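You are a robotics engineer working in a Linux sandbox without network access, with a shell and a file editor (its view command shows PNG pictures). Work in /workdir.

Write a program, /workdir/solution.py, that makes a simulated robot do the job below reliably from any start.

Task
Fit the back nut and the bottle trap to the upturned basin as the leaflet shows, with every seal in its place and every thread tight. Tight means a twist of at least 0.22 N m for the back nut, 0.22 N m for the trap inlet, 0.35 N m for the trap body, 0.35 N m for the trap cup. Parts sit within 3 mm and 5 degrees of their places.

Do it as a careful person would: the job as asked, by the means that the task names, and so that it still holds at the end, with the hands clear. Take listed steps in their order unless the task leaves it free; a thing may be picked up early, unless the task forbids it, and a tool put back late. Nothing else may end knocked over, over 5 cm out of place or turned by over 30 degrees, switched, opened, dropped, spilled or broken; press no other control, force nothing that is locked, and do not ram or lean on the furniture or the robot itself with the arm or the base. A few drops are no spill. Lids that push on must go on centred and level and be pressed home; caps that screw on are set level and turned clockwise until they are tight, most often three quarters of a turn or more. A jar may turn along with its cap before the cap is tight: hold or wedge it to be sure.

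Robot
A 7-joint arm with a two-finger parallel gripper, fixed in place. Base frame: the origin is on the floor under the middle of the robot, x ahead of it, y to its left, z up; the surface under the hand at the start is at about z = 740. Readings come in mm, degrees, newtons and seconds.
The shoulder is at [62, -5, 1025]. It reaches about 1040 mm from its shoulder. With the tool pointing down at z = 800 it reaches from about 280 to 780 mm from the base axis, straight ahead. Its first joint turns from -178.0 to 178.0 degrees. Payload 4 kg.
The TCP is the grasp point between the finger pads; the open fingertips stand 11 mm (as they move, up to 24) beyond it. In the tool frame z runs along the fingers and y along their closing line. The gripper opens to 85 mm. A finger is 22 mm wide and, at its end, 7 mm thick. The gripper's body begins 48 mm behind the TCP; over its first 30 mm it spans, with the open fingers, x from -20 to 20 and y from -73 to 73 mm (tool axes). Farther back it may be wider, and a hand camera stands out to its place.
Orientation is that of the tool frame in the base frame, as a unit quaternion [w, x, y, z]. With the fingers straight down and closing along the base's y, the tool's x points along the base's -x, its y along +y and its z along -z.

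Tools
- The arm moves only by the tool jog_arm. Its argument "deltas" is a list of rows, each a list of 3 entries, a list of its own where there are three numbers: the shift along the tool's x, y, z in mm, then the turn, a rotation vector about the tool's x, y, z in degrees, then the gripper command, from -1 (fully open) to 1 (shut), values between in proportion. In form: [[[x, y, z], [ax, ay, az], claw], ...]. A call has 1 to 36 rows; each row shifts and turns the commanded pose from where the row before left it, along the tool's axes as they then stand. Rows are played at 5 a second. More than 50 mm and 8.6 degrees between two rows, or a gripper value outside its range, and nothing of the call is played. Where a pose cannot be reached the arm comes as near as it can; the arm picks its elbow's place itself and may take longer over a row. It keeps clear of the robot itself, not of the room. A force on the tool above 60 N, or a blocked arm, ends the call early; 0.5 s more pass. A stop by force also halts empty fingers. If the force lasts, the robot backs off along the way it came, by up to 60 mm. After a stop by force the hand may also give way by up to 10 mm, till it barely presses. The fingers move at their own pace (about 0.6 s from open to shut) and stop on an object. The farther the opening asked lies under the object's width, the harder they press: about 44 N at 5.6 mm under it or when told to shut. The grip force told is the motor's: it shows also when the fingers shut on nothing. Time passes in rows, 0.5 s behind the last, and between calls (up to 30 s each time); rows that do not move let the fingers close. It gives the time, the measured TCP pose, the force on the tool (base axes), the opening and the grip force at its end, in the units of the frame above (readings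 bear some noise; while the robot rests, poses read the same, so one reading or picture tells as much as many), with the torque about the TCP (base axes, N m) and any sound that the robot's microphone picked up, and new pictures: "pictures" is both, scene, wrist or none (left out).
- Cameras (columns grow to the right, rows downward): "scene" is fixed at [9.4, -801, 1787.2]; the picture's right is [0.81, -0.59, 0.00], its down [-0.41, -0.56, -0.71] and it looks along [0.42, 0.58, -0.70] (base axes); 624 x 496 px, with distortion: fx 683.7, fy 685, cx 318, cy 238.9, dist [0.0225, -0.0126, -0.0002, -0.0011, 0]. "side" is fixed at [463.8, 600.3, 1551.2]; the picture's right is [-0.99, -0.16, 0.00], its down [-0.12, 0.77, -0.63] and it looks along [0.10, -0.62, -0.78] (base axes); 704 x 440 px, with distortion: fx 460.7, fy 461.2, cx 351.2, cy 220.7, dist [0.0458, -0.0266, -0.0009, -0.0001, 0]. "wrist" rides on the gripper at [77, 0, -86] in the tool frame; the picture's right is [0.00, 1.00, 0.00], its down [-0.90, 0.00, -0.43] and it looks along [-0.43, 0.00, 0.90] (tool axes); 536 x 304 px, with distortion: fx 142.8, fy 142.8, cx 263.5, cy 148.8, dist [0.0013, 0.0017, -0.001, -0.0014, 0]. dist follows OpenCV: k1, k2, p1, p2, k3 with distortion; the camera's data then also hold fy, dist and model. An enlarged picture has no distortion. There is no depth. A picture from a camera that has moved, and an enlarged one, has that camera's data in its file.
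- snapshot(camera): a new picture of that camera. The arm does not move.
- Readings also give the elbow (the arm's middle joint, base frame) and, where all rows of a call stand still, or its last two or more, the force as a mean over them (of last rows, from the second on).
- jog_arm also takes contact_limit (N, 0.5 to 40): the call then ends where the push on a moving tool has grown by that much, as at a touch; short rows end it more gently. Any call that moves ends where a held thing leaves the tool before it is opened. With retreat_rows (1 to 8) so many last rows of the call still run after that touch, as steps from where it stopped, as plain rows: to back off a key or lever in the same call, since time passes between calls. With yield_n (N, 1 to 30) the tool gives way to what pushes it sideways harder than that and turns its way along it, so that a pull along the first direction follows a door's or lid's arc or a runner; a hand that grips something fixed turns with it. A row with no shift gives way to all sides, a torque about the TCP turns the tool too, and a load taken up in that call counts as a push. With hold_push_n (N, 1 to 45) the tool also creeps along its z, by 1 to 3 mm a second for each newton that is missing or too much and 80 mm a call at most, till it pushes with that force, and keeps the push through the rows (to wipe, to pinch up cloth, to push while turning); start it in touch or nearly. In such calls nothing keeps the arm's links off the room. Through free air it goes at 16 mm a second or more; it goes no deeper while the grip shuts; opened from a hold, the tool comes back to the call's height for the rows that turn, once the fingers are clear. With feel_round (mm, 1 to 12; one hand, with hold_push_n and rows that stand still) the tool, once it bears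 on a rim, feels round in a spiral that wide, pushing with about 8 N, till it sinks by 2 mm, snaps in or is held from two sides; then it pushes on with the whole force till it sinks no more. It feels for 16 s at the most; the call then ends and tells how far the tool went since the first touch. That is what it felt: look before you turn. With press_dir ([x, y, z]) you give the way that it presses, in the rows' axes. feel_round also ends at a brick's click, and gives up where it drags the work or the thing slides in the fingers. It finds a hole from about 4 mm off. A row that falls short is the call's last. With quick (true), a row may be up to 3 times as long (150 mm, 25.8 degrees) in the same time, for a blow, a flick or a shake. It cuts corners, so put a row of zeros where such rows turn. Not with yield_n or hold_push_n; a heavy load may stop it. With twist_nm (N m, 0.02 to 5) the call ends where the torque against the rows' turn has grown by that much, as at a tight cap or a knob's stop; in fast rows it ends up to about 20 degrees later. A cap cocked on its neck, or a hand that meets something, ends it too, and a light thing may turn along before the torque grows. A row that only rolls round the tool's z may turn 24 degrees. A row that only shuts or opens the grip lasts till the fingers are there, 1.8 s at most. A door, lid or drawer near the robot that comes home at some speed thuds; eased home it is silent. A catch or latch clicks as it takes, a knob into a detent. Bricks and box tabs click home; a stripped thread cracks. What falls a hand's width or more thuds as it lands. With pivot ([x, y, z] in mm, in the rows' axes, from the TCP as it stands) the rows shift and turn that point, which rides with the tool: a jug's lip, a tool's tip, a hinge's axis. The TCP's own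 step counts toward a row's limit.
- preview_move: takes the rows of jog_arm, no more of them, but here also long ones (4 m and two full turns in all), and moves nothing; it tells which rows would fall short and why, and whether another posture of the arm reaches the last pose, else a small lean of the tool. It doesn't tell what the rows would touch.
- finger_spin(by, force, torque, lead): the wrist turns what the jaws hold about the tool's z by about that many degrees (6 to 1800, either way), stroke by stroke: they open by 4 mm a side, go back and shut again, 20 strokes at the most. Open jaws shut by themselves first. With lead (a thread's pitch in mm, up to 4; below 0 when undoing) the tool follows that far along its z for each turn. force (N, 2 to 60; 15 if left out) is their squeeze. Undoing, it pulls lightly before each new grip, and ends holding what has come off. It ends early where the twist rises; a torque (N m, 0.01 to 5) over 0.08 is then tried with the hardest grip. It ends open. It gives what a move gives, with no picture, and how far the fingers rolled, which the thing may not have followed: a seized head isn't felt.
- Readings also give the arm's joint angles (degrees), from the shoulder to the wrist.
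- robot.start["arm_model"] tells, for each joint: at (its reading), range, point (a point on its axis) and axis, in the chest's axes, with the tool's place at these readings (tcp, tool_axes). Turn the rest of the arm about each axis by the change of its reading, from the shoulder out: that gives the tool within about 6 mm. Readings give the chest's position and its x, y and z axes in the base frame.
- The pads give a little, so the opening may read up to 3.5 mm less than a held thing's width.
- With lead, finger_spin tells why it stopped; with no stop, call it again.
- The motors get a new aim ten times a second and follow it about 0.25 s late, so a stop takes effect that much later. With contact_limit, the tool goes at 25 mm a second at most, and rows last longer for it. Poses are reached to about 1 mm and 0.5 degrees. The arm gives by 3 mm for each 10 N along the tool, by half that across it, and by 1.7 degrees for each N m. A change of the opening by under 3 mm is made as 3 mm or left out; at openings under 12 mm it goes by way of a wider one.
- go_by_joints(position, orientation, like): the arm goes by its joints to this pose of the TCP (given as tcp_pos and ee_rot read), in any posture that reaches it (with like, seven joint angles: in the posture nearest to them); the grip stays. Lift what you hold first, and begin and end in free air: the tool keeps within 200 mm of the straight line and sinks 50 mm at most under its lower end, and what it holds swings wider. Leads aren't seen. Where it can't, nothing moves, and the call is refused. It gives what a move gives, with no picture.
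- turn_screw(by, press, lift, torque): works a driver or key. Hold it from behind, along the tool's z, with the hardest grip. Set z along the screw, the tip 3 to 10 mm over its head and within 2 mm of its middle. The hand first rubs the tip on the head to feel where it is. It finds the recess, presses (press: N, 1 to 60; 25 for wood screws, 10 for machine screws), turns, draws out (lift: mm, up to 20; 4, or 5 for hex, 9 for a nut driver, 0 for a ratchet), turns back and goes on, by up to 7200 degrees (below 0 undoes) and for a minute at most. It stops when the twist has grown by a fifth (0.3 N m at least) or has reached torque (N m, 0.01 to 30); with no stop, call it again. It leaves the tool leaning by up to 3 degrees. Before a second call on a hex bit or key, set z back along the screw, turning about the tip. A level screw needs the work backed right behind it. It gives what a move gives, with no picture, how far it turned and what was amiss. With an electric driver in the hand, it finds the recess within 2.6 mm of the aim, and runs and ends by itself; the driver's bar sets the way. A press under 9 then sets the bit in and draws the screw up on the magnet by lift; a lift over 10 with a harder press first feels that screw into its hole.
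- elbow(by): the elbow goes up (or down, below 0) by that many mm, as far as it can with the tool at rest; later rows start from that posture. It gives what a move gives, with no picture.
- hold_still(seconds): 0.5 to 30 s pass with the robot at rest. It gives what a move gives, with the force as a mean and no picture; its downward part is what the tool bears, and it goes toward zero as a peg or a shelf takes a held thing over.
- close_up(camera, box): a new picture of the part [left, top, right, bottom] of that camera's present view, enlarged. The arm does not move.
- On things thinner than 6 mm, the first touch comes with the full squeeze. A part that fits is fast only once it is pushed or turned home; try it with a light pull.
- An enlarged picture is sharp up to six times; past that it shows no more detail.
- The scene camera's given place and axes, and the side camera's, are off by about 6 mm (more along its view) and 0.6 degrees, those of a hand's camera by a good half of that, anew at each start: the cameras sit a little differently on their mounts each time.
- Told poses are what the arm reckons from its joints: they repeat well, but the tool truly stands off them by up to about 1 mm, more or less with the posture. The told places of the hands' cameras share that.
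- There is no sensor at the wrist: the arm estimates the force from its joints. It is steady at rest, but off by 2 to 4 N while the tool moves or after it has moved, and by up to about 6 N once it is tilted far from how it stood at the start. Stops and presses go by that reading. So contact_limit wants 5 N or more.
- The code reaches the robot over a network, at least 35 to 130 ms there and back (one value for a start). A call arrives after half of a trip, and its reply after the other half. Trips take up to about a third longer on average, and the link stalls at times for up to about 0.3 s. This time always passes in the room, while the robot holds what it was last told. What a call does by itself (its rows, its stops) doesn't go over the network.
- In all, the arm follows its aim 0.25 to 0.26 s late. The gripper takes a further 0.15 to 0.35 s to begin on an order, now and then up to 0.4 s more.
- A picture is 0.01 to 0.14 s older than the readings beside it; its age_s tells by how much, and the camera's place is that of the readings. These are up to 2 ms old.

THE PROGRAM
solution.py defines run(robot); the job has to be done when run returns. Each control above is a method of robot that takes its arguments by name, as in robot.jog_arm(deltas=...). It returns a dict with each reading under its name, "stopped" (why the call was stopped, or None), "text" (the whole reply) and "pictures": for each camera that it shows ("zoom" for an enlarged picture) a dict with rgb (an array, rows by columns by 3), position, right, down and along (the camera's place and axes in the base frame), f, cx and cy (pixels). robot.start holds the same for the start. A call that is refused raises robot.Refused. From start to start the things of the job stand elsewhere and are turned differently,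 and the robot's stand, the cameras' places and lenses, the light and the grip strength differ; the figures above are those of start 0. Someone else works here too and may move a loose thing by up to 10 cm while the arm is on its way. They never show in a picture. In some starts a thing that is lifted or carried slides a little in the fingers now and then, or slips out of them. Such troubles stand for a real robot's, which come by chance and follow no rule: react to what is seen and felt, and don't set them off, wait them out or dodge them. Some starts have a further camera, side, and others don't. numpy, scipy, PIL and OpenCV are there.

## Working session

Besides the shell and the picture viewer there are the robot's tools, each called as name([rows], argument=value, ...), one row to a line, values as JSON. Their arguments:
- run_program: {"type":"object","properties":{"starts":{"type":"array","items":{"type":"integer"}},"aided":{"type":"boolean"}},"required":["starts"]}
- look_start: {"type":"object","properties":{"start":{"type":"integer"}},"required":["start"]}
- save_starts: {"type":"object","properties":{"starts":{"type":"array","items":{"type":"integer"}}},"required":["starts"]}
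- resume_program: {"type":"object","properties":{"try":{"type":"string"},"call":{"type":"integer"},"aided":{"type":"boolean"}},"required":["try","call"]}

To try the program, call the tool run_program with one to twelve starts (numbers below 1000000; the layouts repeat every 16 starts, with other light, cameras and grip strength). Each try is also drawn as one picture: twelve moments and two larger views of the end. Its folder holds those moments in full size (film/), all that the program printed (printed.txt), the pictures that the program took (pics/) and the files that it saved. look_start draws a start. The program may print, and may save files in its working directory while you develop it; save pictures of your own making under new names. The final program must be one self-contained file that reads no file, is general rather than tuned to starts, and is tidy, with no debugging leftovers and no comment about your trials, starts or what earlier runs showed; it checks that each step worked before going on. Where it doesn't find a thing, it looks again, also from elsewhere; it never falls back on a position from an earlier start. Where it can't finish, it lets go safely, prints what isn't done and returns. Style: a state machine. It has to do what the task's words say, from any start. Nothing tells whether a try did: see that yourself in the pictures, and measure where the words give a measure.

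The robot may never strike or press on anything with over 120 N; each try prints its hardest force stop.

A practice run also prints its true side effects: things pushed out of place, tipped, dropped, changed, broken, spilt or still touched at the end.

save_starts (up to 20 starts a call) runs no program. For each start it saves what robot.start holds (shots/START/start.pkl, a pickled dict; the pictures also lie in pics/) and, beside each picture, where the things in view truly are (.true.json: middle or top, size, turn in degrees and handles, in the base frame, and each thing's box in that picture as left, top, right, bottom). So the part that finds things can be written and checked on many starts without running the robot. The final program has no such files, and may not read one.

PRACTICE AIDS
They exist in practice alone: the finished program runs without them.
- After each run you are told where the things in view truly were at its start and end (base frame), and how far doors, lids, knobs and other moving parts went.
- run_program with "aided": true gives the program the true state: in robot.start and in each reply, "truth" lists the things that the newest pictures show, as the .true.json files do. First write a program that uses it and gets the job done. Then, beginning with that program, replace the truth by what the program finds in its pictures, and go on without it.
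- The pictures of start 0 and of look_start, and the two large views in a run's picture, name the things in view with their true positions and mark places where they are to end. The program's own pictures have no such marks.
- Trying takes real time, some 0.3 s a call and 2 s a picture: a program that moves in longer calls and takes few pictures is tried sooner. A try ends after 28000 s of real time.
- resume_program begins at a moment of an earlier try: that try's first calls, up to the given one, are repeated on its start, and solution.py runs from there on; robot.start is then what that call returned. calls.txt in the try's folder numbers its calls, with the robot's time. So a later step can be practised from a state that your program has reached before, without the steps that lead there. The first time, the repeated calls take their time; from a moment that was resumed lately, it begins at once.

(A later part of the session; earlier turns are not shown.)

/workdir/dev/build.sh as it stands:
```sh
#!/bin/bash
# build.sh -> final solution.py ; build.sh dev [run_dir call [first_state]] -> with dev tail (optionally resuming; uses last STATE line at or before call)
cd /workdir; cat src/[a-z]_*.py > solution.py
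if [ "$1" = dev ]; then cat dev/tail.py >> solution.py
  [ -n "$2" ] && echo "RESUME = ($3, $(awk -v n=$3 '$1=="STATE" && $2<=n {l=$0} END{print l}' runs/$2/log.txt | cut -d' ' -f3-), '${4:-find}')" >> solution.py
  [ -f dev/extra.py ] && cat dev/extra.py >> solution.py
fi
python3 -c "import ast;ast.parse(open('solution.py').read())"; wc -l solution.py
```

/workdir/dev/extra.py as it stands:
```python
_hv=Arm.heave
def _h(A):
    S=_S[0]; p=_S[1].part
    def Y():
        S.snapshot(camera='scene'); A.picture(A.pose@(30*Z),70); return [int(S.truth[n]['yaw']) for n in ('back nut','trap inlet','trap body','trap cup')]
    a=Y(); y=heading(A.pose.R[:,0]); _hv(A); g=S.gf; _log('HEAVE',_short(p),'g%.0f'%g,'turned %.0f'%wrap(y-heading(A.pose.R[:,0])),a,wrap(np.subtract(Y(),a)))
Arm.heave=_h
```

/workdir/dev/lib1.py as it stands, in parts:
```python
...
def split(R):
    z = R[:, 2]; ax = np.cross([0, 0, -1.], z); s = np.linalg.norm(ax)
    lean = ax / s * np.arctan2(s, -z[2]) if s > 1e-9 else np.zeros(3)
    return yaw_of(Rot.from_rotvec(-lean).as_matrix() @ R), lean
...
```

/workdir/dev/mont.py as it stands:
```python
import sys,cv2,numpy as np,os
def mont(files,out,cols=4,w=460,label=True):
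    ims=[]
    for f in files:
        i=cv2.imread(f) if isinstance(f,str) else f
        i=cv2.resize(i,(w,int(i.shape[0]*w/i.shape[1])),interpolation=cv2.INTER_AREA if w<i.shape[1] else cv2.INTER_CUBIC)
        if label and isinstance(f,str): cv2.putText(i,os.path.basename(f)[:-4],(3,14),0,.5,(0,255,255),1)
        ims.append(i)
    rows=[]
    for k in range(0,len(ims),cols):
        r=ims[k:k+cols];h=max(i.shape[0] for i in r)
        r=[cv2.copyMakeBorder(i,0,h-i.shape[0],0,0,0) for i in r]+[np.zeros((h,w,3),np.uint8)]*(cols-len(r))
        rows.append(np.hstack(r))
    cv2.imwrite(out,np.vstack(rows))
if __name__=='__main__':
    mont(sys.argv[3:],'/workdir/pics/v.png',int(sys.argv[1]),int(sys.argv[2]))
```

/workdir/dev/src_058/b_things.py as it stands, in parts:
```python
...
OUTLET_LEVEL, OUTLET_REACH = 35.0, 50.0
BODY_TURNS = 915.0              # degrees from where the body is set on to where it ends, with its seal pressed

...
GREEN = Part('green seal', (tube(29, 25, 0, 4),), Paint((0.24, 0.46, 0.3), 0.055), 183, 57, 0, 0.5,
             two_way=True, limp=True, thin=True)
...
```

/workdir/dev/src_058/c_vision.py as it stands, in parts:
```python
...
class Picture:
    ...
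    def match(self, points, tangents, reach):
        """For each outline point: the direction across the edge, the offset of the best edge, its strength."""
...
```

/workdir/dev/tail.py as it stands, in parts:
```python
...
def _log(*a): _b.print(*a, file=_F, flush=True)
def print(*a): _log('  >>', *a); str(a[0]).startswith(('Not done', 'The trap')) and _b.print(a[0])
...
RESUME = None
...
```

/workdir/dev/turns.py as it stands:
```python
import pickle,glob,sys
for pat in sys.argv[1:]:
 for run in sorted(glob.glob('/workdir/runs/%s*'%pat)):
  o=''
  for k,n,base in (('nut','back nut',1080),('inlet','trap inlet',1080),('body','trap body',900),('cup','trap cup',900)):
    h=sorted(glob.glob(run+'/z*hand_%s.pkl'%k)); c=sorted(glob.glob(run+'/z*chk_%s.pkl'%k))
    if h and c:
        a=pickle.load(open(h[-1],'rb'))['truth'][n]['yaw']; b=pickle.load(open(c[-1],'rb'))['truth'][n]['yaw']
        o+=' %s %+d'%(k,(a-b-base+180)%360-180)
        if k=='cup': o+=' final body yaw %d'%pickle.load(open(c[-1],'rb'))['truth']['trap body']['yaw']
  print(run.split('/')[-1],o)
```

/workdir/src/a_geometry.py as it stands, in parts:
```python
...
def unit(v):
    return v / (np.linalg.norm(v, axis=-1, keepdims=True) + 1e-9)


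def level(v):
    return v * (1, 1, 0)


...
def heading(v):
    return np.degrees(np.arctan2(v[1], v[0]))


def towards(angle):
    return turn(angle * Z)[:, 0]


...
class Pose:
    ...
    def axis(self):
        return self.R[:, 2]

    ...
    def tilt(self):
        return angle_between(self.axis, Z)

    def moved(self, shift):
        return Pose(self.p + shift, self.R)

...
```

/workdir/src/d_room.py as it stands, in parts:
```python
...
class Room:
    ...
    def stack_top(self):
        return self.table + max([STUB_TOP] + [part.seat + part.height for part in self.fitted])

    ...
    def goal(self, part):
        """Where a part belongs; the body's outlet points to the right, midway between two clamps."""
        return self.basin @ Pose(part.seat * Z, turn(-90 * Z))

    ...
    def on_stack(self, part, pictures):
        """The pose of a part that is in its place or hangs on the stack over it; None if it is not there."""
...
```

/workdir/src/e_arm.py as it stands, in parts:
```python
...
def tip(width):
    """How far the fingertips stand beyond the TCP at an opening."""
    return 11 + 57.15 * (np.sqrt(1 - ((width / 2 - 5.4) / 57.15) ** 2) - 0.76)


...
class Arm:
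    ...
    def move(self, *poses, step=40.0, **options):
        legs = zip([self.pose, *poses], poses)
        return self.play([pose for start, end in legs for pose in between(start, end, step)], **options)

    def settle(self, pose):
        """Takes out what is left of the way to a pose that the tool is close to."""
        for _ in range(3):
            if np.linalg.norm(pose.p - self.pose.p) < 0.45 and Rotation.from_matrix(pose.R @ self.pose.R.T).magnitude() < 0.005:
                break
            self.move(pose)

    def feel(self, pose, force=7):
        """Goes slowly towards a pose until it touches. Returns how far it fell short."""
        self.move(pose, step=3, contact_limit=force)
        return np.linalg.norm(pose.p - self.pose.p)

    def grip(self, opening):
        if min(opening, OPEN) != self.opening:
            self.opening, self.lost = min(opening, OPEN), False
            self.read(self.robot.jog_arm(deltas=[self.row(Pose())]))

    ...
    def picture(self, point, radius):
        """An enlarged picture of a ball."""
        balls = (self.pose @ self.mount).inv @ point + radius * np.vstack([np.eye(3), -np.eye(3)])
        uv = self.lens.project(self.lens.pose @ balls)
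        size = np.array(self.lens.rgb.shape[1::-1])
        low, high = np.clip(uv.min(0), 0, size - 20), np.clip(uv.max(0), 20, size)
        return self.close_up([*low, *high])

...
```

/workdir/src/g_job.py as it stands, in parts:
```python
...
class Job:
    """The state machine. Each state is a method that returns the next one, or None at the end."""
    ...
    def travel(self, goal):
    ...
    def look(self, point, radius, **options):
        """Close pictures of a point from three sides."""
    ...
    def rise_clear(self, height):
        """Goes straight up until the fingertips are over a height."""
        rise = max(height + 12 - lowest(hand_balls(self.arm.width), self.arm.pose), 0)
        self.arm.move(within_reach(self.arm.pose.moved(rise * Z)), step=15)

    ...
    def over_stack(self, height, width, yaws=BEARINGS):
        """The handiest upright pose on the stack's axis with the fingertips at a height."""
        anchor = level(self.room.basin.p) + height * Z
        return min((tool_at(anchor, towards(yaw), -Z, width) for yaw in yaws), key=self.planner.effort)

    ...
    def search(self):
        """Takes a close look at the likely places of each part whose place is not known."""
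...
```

```bash
cd /workdir; r=$(ls runs | tail -1 | cut -c1-3); dev/dg $r; python3 dev/turns.py $r; grep -H HEAVE runs/${r}_*/log.txt | sed 's/.*start//; s/.log.txt:HEAVE//'
```

```text
== 066_start108
 nut#161 f p {LEFT} RL f p c pl T 970 119! k 
 blue#229 f p {LEFT} RL f p c (z030 in_ err[-1.9, -3.7, 0.1] t0/0) pl k 
 red#339 f u f p c pl k PRESS k 
 body#402 f p sd f p c (z046 slid[1.6, 0.5, 3.9]) pl T 850 305! k yaw-85/-86 
 tube#471 f p (z049 con err[24.4, 54.0, -1.8] t0/0) {it is no longer where it was seen} RL f (z050 none) SS f p c pl k 
 green#539 f u f p c (z060 slid[-0.9, -0.0, -3.4]) pl k PRESS k 
 cup#601 f p c (z065 in_ err[-2.1, -1.7, -2.9] t1/1) pl T 905! k 
== 066_start109
 body#339 f p sd f p c pl T 850 180! k yaw-86/-87 
 green#445 f u f p c pl k PRESS k 
== 066_start110
 black#0 f p c pl FEELROUND k 
 nut#158 f p c (z022 in_ err[1.0, 0.0, 2.8] t0/0) (z022 slid[1.1, 0.6, -3.1]) pl T 940 119! k 
 inlet#245 f p c {LEFT} RL f (z030 none) SS f p c pl T 920 144! k 
 body#388 f p sd f p c pl T 850 71! k yaw-84/-86 
 green#490 f u f u f p c (z056 slid[0.1, 0.4, -3.2]) pl k PRESS k PRESS k PRESS {LEFT} RL k PRESS {LEFT} RL k CENTRE k PRESS k PRESS k CENTRE k PRESS k PRESS k CENTRE k p NUDGE {there is no way to take it} RL f (z069 none) SS (z071 none) k PRESS k FINISH {green seal, trap cup}
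== 066_start111
 white#129 f p c (z018 in_ err[0.7, 1.1, -2.5] t0/4) pl k 
 red#302 f u f p c (z035 slid[0.3, 0.4, -3.1]) pl k PRESS k 
 body#364 f p sd {LEFT} LET_GO f (z040 none) SS f p sd {LEFT} LET_GO f p sd f p c pl T 892! k yaw-83/-85 
 green#518 f u f p c pl k PRESS k 
== 066_start112
 body#350 f p sd f p sd f p c pl T 830 94! k yaw-82/-83 
 green#471 f u f p {nohold} RL f p c pl k PRESS k PRESS k PRESS k 
== 066_start113
 white#127 f p c pl k (z019 on_ err[-0.3, -0.8, -2.2] t6/0) 
 blue#206 f p {nohold} RL f p c pl k 
 body#361 f p sd f p sd f p c pl T 895! k yaw-90/-89 
 green#483 f u f p c pl k PRESS k PRESS k PRESS k PRESS k 
 cup#589 f p sd f p c pl T 900 11! k 
== 066_start114
 black#0 BEGIN SURVEY CALIBRATE {the waste stub is not clear in the pictures} RL SURVEY CALIBRATE SEARCH (z002 none) (z003 none) (z004 none) (z005 none) (z006 none) (z014 none) (z015 none) (z016 none) (z017 none) (z018 none) k (z019 None) SS f p c pl k 
 red#401 f u f p c pl k PRESS k 
 body#464 f p sd f (z052 rec err[1.2, 0.4, 3.2] t90/90) p (z053 con err[2.2, 1.0, 3.2] t90/90) sd f p c pl T 896! k yaw-86/-85 
 green#587 f u f p c pl k PRESS k PRESS {LEFT} RL k 
== 066_start115
 white#124 f p c pl FEELROUND k 
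 red#287 f u f p c pl k PRESS k 
 body#352 f p sd f p c pl T 896! k yaw-88/-87 
 green#451 f u f p c pl k PRESS k PRESS k 
066_start108  nut +13 inlet +3 body +11 cup +12 final body yaw -93
066_start109  nut +0 inlet +3 body +14 cup +18 final body yaw -96
066_start110  nut +0 inlet +5 body +13
066_start111  nut -1 inlet +1 body +11 cup +17 final body yaw -93
066_start112  nut -2 inlet +1 body +9 cup +13 final body yaw -91
066_start113  nut +28 inlet +4 body +12 cup +16 final body yaw -96
066_start114  nut -1 inlet +2 body +11 cup +15 final body yaw -93
066_start115  nut +0 inlet +4 body +13 cup +13 final body yaw -93
108 nut g27 turned 39 [2, 158, -148, 168] [0 0 0 0]
108 inlet g25 turned 40 [2, -175, -148, 168] [0 0 0 0]
108 body g25 turned 40 [2, -176, -86, 168] [0 0 0 0]
108 cup g26 turned 39 [2, -176, -92, -23] [ 0  0  0 -1]
109 nut g37 turned 38 [137, -65, -179, -178] [-1  0  0  0]
109 inlet g37 turned 39 [135, -65, -179, -178] [ 0 -1  0  0]
109 body g36 turned 39 [135, -67, -86, -178] [ 0  0 -1  0]
109 cup g37 turned 38 [135, -67, -90, -7] [ 0 -1 -6 -9]
110 nut g36 turned 40 [-67, 1, 174, -164] [-1  0  0  0]
110 inlet g40 turned 39 [-68, -5, 174, -164] [0 0 0 0]
110 body g38 turned 40 [-68, -5, -85, -164] [ 0  0 -1  0]
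111 nut g32 turned 39 [-87, 81, -18, -94] [-1  0  0  0]
111 inlet g32 turned 39 [-88, 82, -18, -94] [ 0 -1  0  0]
111 body g30 turned 40 [-88, 81, -84, -94] [ 0  0 -1  0]
111 cup g30 turned 39 [-88, 81, -92, 117] [ 0  0 -1 -1]
112 nut g28 turned 40 [136, -65, 109, -95] [0 0 0 0]
112 inlet g24 turned 40 [136, -66, 109, -95] [0 0 0 0]
112 body g25 turned 40 [136, -66, -83, -95] [0 0 0 0]
112 cup g26 turned 39 [136, -66, -89, 74] [ 0 -1 -1 -1]
113 nut g37 turned 39 [-90, -91, -160, -106] [0 0 0 0]
113 inlet g34 turned 40 [-90, -91, -160, -106] [ 0 -4  0  0]
113 body g37 turned 38 [-90, -95, -88, -106] [ 0 -1 -1  0]
113 cup g37 turned 40 [-90, -96, -93, 4] [ 0 -1 -3 -6]
114 nut g22 turned 39 [12, 134, -171, -104] [0 0 0 0]
114 inlet g22 turned 39 [12, 132, -171, -104] [0 0 0 0]
114 body g26 turned 39 [12, 132, -85, -104] [ 0 -1  0  0]
114 cup g25 turned 39 [12, 131, -92, 80] [ 0  0 -1 -3]
115 nut g38 turned 40 [-150, 72, 173, 34] [0 0 0 0]
115 inlet g38 turned 39 [-150, 69, 173, 34] [0 0 0 0]
115 body g39 turned 39 [-150, 68, -86, 34] [ 0  0 -1  0]
115 cup g38 turned 40 [-150, 68, -91, -157] [ 0 -1 -2 -2]
```

```bash
cd /workdir && sed -i 's/^BODY_TURNS = 915.0 /BODY_TURNS = 919.0 /' src/b_things.py && dev/lg 066_start110 150 | sed -n '/CARRY green/,$p' | grep -v "CHECK\|RECOVER" | head -60; cd runs/066_start110; python3 ../../dev/mont.py 1 1300 z056*.jpg z057*.jpg z058*.jpg z062*.jpg z065*.jpg; python3 - <<'EOF'
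import cv2,numpy as np,glob
ims=[cv2.imread(glob.glob(z+'*.jpg')[0]) for z in ('z057','z058','z062','z066')]
ims=[cv2.resize(i,(1400,int(i.shape[0]*1400/i.shape[1]))) for i in ims]
cv2.imwrite('/workdir/pics/v.png',np.vstack(ims))
EOF
```

```text
#538 t1353 CARRY green w6.4 tries2 g39
    z056 in_hand [ 0.1  0.4 -3.2] [ 3.  -1.2  0.3] 0.45 err[ 0.3 -0.3  0.4] tilt3/2 exp err[ 0.8  0.8 -2.5] tilt0/2
#543 t1359 PLACE green w6.4 tries2 g0
    feel left [-0.5 -0.6  0.3]
    z057 on_stack [-0.6 -1.8  8.9] 0.43 err[ 0.4 -0.8 -0.1] tilt20/20
#557 t1376 PRESS green w85.1 tries3 g0
    feel left [ -1.6  -4.7 -11.5]
    z058 on_stack [-2.  -5.3  9.1] 0.41 err[ 0.8 -0.6 -0.1] tilt30/30
#571 t1406 PRESS green w85.1 tries4 g0
    feel left [-0.3  0.2 -0. ]
    z059 on_stack [-2.3 -4.9  9.4] 0.41 err[ 0.4 -0.2  0.2] tilt30/30
#582 t1434 PRESS green w85.1 tries5 g0
    feel left [ -0.4  -0.6 -11.1]
     ! jog_arm  ['stopped in row 3: the held thing left the tool; the commanded pose is now the measured one']
  >> green seal: press: stopped in row 3: the held thing left the tool; the commanded pose is now the measured one
#589 t1455 LET_GO green w42.3 tries6 g0
    z060 on_stack [-3.6 -6.1  9.9] 0.33 err[-0.1 -1.3  0.7] tilt33/34
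#598 t1466 PRESS green w85.1 tries7 g0
    feel left [  0.1   1.5 -10.8]
     ! jog_arm  ['stopped in row 3: the held thing left the tool; the commanded pose is now the measured one']
  >> green seal: press: stopped in row 3: the held thing left the tool; the commanded pose is now the measured one
#605 t1488 LET_GO green w42.0 tries8 g0
    z061 on_stack [-3.4 -6.   9.2] 0.35 err[ 0.2 -1.2  1.1] tilt32/33
#614 t1499 CENTRE green w85.1 tries9 g0
    feel left [ 1.1 -0.4  0.5]
    z062 on_stack [-4.2 -5.4  9.8] 0.41 err[ 0.3 -0.6  0.7] tilt31/32
#632 t1534 PRESS green w85.1 tries10 g0
    feel left [-0.6  0.1  0.4]
    z063 on_stack [-4.1 -5.2 10.1] 0.41 err[ 0.4 -0.3 -0. ] tilt30/30
#646 t1563 PRESS green w85.1 tries11 g0
    feel left [ -0.5  -0.4 -10.4]
    z064 on_stack [-3.9 -3.8  9.7] 0.45 err[ 0.6 -0.8  0.6] tilt29/28
#660 t1595 CENTRE green w85.1 tries12 g0
    feel left [0.2 0.3 1.6]
    z065 on_stack [-4.5 -3.2  8.6] 0.43 err[ 0.8 -0.2  0.5] tilt31/30
#678 t1629 PRESS green w85.1 tries13 g0
    feel left [ -0.6  -0.5 -10.2]
    z066 on_stack [-3.8 -2.7  7.8] 0.33 err[ 0.6  0.5 -1.2] tilt24/29
#692 t1659 PRESS green w85.1 tries14 g0
    feel left [-0.4  0.9 -0.6]
    z067 on_stack [-4.5 -3.2  8.7] 0.43 err[-0.1 -0.1 -0.4] tilt29/29
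#706 t1688 CENTRE green w85.1 tries15 g0
    feel left [-0.  -0.5 -0.8]
    z068 on_stack [-3.9 -2.9  9.2] 0.36 err[ 0.6 -0.6  0.2] tilt23/26
#721 t1719 PICK green w84.8 tries16 g0
    grasp None 
    grasp None 
#721 t1719 NUDGE green w84.8 tries16 g0
  >> green seal: nudge: there is no way to take it
#721 t1719 LET_GO green w84.8 tries17 g0
#722 t1735 FIND green w84.8 tries17 g0
    z069 recognise - [ 613.6 -103.6  934.2] None None
#728 t1742 SURVEY green w84.8 tries17 g0
#738 t1771 SEARCH green w84.8 tries17 g0
    z070 board [641.  190.5 740.1]
    z071 recognise - [ 594.  -116.   825.1] None None
    z072 on_stack [-4.  -3.   9.7] 0.47 err[ 0.5 -0.8  0.7] tilt25/26
#750 t1814 PRESS green w84.8 tries20 g0
    feel left [ 0.5 -1.5  1.4]
    z073 on_stack [-4.  -2.9  8.8] 0.36 err[ 0.5 -0.7 -0.2] tilt23/26
```

View /workdir/pics/v.png

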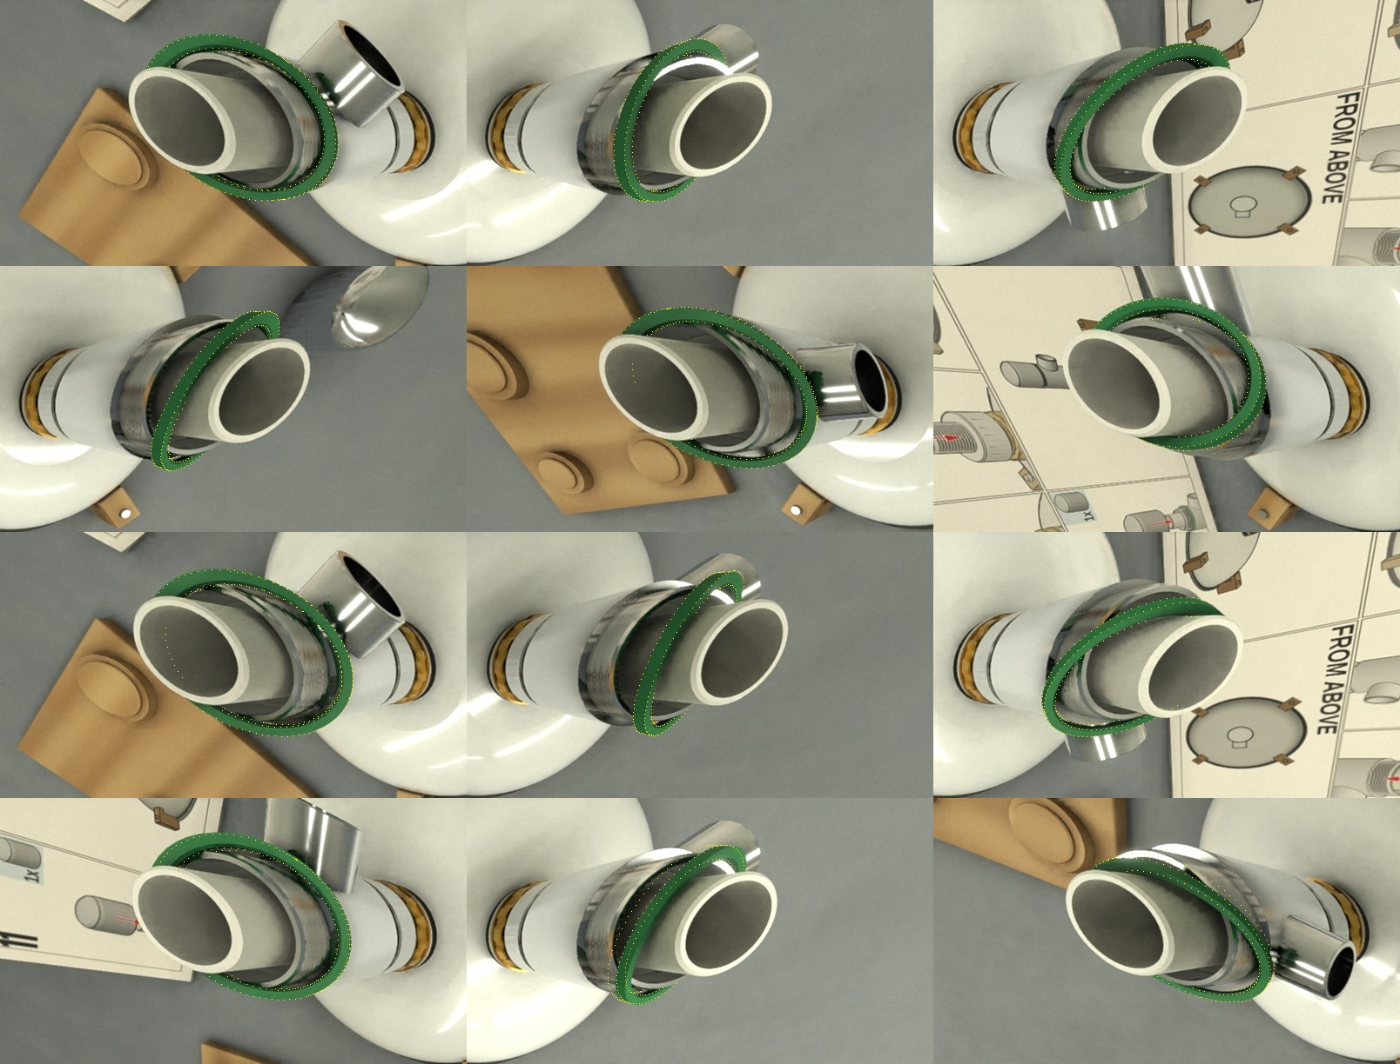

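```bash
cd /workdir && cat > dev/t38.py <<'EOF'
import glob,re,sys,numpy as np
for part in sys.argv[1].split(','):
  for pat in sys.argv[2:]:
    for f in sorted(glob.glob('/workdir/runs/%s*/log.txt'%pat)):
        o='';cur=None;last=''
        for l in open(f):
            m=re.match(r'#(\d+) t\d+ (\w+) (\S+) w\S+ tries(\d+)',l)
            if m:
                cur=m[3]; last=m[2]
                if cur==part and m[2] in('PRESS','CENTRE','SEAT'): o+=' %s%s#%s'%(m[2][0],'n' if int(m[4])%2 else 'w',m[1])
            elif cur==part and 'on_stack [' in l:
                v=np.array(re.search(r'\[(.*?)\]',l)[1].split(),float); t=re.search(r'tilt(\d+)',l)[1]
                o+=' OK' if v[2]<2.8 and int(t)<6 else ' (o%.1f h%.0f t%s)'%(np.hypot(*v[:2]),v[2],t)
            elif cur==part and last=='PRESS' and 'feel left' in l: o+='[%.0f]'%float(re.search(r'\[(.*?)\]',l)[1].split()[2])
        if o: print(part,f.split('/')[-2].replace('_start','_'),o[:230])
EOF
python3 dev/t38.py green,red 041 043 066 | grep -v "[0-9]  OK$"
```

```text
green 041_10  (o0.1 h7 t16) Pw#455[-14] (o0.0 h7 t16) Pn#469[-14] (o0.1 h7 t16) Pw#483[-14] (o0.1 h7 t16) Pn#497[-11] OK
green 041_12  (o0.1 h8 t16) Pw#521[-11] OK
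green 041_2  (o0.4 h7 t18) Pn#584[-10] OK
green 041_3  (o0.4 h6 t12) Pn#524[-11] OK
green 041_9  (o2.8 h10 t23) Pn#518[-15] (o1.4 h8 t18) Pw#532[-14] (o0.4 h7 t17) Pn#546[-11] OK
green 043_11  (o0.4 h7 t12) Pw#710[-9] OK
green 043_14  (o0.2 h7 t15) Pw#580[-10] OK
green 043_15  (o0.4 h6 t17) Pn#537[-12] (o0.7 h7 t14) Pw#551[-12] (o0.9 h7 t13) Pn#565[-12] (o0.6 h8 t13) Pw#579[-11] OK
green 043_5  (o0.2 h7 t12) Pw#505[-10] OK
green 043_6  (o3.7 h10 t22) Cw#524 (o0.6 h7 t16) Pn#542[-13] (o0.4 h7 t16) Pw#553[-11] OK
green 043_8  (o0.2 h7 t13) Pw#553[-11] OK
green 066_108  (o0.7 h7 t17) Pw#589[0] OK
green 066_109  (o0.2 h7 t19) Pw#496[-7] OK
green 066_110  (o1.9 h9 t20) Pn#557[-12] (o5.7 h9 t30) Pw#571[-0] (o5.4 h9 t30) Pn#582[-11] (o7.1 h10 t33) Pn#598[-11] (o6.9 h9 t32) Cn#614 (o6.8 h10 t31) Pw#632[0] (o6.6 h10 t30) Pn#646[-10] (o5.4 h10 t29) Cw#660 (o5.5 h9 t31) Pn#678[-10] (o4.
green 066_111  (o0.4 h7 t17) Pw#568[0] OK
green 066_112  (o0.3 h6 t18) Pn#539[-11] (o0.6 h6 t17) Pw#553[-11] (o0.7 h6 t18) Pn#566[-12] OK
green 066_113  (o0.5 h7 t16) Pw#533[-11] (o0.5 h7 t15) Pn#547[-12] (o0.5 h7 t16) Pw#561[-11] (o0.3 h7 t14) Pn#575[-11] OK
green 066_114  (o0.3 h7 t16) Pw#637[-11] (o0.2 h7 t14) Pn#651[-10] OK
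green 066_115  (o2.9 h9 t22) Pw#497[-0] (o0.2 h6 t16) Pn#508[-10] OK
red 041_3  (o0.2 h20 t19) Pw#330[-25] (o0.3 h20 t15) Pn#344[-23] (o0.4 h19 t12) Pw#358[-22] OK
red 041_9  (o0.1 h21 t17) Pw#341[-22] OK
red 043_14  (o0.2 h20 t14) Pw#423[-22] OK
red 043_15  (o0.8 h20 t15) Pw#324[-21] OK
red 043_8  (o0.1 h21 t19) Pw#378[-22] OK
red 066_108  (o0.3 h20 t16) Pw#388[-0] OK
red 066_111  (o0.3 h20 t17) Pw#353[-0] OK
red 066_114  (o0.4 h20 t19) Pw#450[0] OK
red 066_115  (o0.7 h19 t14) Pw#339[0] OK
```

```bash
cd /workdir && grep -n "^STATE" runs/066_start110/log.txt | cut -c1-20 | tail -5 | tr '\n' ' '; cat > dev/extra_green.py <<'EOF'
RESUME[1]['loose'].pop('green seal',None)
def _exp(self):
    A,R=self.arm,self.room; S=_S[0]; P=GREEN; goal=R.goal(P); rng=np.random.default_rng(SEED)
    def T(tag=''):
        A.picture(goal.p+10*Z,60); t=S.truth[P.name]; c=np.array(t['centre'],float)-goal@P.middle
        _log('   T',tag,c,t['tilt'],'tip %.1f w%.1f'%(A.pose.p[2]-tip(A.width)-goal.p[2],A.width),level(A.pose.p-goal.p)[:2]); return c,t['tilt']
    def see():
        return R.on_stack(P,self.look(goal@P.middle+10*Z,55,distance=200,slant=40))
    def one(pose,opening,force=6,err=0,out=26.0):
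        high=-unit(level(pose.axis)); wall=(pose.p-goal.p)@high+27*pose.axis[2]
        r0=np.clip(wall-3.5,17,out)
        A.grip(opening); tool=self.over_stack(goal.p[2]+4,opening,(heading(high),heading(high)+180)).moved((r0-opening/2+err)*high)
        hover=tool.moved(50*Z); self.travel(hover); A.settle(hover); A.move(tool.moved(27*Z),step=10)
        A.feel(tool,force); T('down r0=%.1f'%r0)
        end=tool.moved((out-r0)*high); A.move(end.moved((A.pose.p[2]-end.p[2]-1.5)*Z),step=2); T('drawn')
        A.feel(end,force); T('pushed'); self.rise_clear(R.stack_top()+4)
    def recock(off):
        b=rng.uniform(0,360); A.grip(70); tool=self.over_stack(goal.p[2]+.7,53,(b,b+180)); self.travel(tool.moved(50*Z)); A.settle(tool.moved(50*Z)); A.move(tool,step=10); A.settle(tool)
        A.grip(53); T('grip')
        try: A.move(tool.moved(24*Z),step=3)
        except Trouble as e: _log(e)
        T('lifted'); A.move(A.pose.moved(off*towards(rng.uniform(0,360)))); A.grip(70); self.rise_clear(R.stack_top()+4); return T('recocked')
    for k in range(N):
        c,t=T('state')
        if t<5 and c[2]<2:
            c,t=recock(rng.uniform(1,4))
            if t<5 and c[2]<2: continue
        pose=see()
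        try: VAR(k,one,pose)
        except Trouble as e: _log(e); self.rise_clear(R.stack_top()+4)
    T('end')
Job.check=_exp
EOF
(echo "SEED=1;N=4;VAR=lambda k,one,pose: one(pose,75)"; cat dev/extra_green.py) > dev/extra.py; dev/build.sh dev 066_start110 571 check
```

```text
161:STATE 456 {'tabl 174:STATE 490 {'tabl 179:STATE 504 {'tabl 184:STATE 522 {'tabl 256:STATE 722 {'tabl 1848 solution.py
```

resume_program(try="066_start110", call=571, aided=true)

```text
start 110: the program ran to its end; ended at 1538 s after 82 calls; force stops 0; side effects: none; picture: runs/067_start110/film.png
truly, at the start (base frame, mm): thick black washer middle [557.0, 134.0, 764.0], turned -82.0 degrees; white washer middle [633.0, 245.0, 762.0], turned -82.0 degrees; blue seal middle [350.0, 174.0, 745.0], turned -127.0 degrees; red seal middle [544.0, 233.0, 762.0], turned -82.0 degrees; dip tube middle [362.0, -179.0, 770.0], turned 69.0 degrees; green seal middle [736.0, 159.0, 762.0], turned -82.0 degrees; back nut middle [744.0, 332.0, 747.0], turned -22.0 degrees; trap inlet middle [470.0, -407.0, 763.0], turned 1.0 degrees; trap body middle [670.0, -461.0, 767.0], turned 174.0 degrees; trap cup middle [679.0, -341.0, 764.0], turned -164.0 degrees; seal board middle [640.0, 196.0, 751.0], turned -82.0 degrees
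truly, at the end (base frame, mm): thick black washer middle [618.0, -100.0, 814.0], turned -82.0 degrees; white washer middle [618.0, -99.0, 820.0], turned -83.0 degrees; blue seal middle [618.0, -100.0, 853.0], turned -114.0 degrees; red seal middle [617.0, -99.0, 865.0], turned -79.0 degrees; dip tube middle [618.0, -101.0, 927.0], turned 64.0 degrees; green seal middle [615.0, -106.0, 934.0], turned -90.0 degrees; back nut middle [618.0, -100.0, 829.0], turned -68.0 degrees; trap inlet middle [618.0, -100.0, 866.0], turned -5.0 degrees; trap body middle [619.0, -111.0, 903.0], turned -86.0 degrees; trap cup middle [679.0, -341.0, 764.0], turned -164.0 degrees; leaflet middle [883.0, -156.0, 873.0], turned -94.0 degrees; seal board middle [642.0, 191.0, 751.0], turned -83.0 degrees
calls 652 clock 1538 cpu 41
```

```bash
cd /workdir; dev/lg $(ls runs | tail -1) | grep -v "feel left"
```

```text
   T state [-3.2 -5.7  8.9] 30 tip 67.4 w85.1 [-130.4   76.9]
    z001 on_stack [-2.1 -5.1  9.1] 0.41 err[ 0.6 -0.4 -0. ] tilt30/30
   T down r0=17.0 [-3.2 -5.7 24.9] 30 tip 14.3 w75.3 [ -8.3 -18.3]
   T drawn [-3.2 -5.7  8.9] 29 tip 13.2 w75.9 [ -4.7 -10.5]
   T pushed [-3.2 -5.7  8.9] 29 tip 11.2 w76.4 [-3.2 -7.5]
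   T state [-3.2 -5.7  8.9] 29 tip 50.2 w75.3 [-3.5 -7.5]
    z002 on_stack [-2.3 -4.9  9.2] 0.42 err[ 0.5 -0.1  0. ] tilt30/29
   T down r0=17.0 [-2.2 -4.7 26.9] 35 tip 14.5 w75.3 [ -8.9 -18.4]
   T drawn [-3.2 -5.7  8.9] 28 tip 12.2 w75.3 [ -5.3 -10.3]
   T pushed [-3.2 -5.7  8.9] 28 tip 3.7 w75.3 [ -4.4 -10.3]
   T state [-3.2 -5.7  8.9] 28 tip 51.1 w75.3 [ -4.3 -10.4]
    z003 on_stack [-2.1 -4.8  9.2] 0.42 err[0.6 0.  0.1] tilt29/28
   T down r0=17.0 [-3.2 -4.7 25.9] 33 tip 14.5 w75.6 [ -9.3 -18.4]
   T drawn [-3.2 -5.7  8.9] 29 tip 12.4 w75.3 [ -4.8 -10.5]
   T pushed [-3.2 -5.7  8.9] 29 tip 3.5 w75.3 [ -4.7 -10.6]
   T state [-3.2 -5.7  8.9] 29 tip 51.7 w75.3 [ -5.6 -10.5]
    z004 on_stack [-2.4 -4.7  9.2] 0.42 err[0.3 0.  0.1] tilt30/29
   T down r0=17.0 [-3.2 -4.7 26.9] 35 tip 14.5 w75.3 [ -9.8 -18.2]
   T drawn [-3.2 -5.7  8.9] 28 tip 12.0 w75.3 [ -4.1 -10.2]
   T pushed [-3.2 -5.7  8.9] 28 tip 4.5 w75.3 [ -5.3 -10.3]
   T end [-3.2 -5.7  8.9] 28 tip 50.0 w75.3 [ -5.6 -10.9]
```

```bash
cd /workdir; ls; ls dev src; wc -l src/*.py; cat dev/build.sh; ls runs | tail -5
```

```text
dev
pics
runs
shots
solution.py
src
start0
dev:
an.py
build.sh
cal.pkl
d0
d1
d10
d11
d12
d13
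d14
d15
d2
d3
d4
d5
d6
d7
d8
d9
dg
e1.py
e10.py
e11.py
e12.py
e13.py
e14.py
e15.py
e16.py
e17.py
e2.py
e20.py
e3.py
e4.py
e5.py
e6.py
e7.py
e8.py
e9.py
ed.py
extra.py
extra_black.py
extra_blue.py
extra_blue2.py
extra_blue3.py
extra_drop.py
extra_green.py
extra_scoop.py
lg
lib0.py
lib1.py
mont.py
par.sh
pk.py
rect.py
rectify.py
src_041
src_058
t1.py
t10.py
t11.py
t12.py
t13.py
t14.py
t15.py
t16.py
t17.py
t18.py
t2.py
t20.py
t21.py
t22.py
t23.py
t24.py
t25.py
t26.py
t27.py
t28.py
t29.py
t3.py
t30.py
t31.py
t32.py
t33.py
t34.py
t35.py
t36.py
t37.py
t38.py
tail.py
turns.py
vt.py

src:
a_geometry.py
b_things.py
c_vision.py
d_room.py
e_arm.py
f_planner.py
g_job.py
  197 src/a_geometry.py
  117 src/b_things.py
  178 src/c_vision.py
  274 src/d_room.py
  196 src/e_arm.py
  313 src/f_planner.py
  451 src/g_job.py
 1726 total
#!/bin/bash
# build.sh -> final solution.py ; build.sh dev [run_dir call [first_state]] -> with dev tail (optionally resuming; uses last STATE line at or before call)
cd /workdir; cat src/[a-z]_*.py > solution.py
if [ "$1" = dev ]; then cat dev/tail.py >> solution.py
  [ -n "$2" ] && echo "RESUME = ($3, $(awk -v n=$3 '$1=="STATE" && $2<=n {l=$0} END{print l}' runs/$2/log.txt | cut -d' ' -f3-), '${4:-find}')" >> solution.py
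  [ -f dev/extra.py ] && cat dev/extra.py >> solution.py
fi
python3 -c "import ast;ast.parse(open('solution.py').read())"; wc -l solution.py
066_start112
066_start113
066_start114
066_start115
067_start110
```

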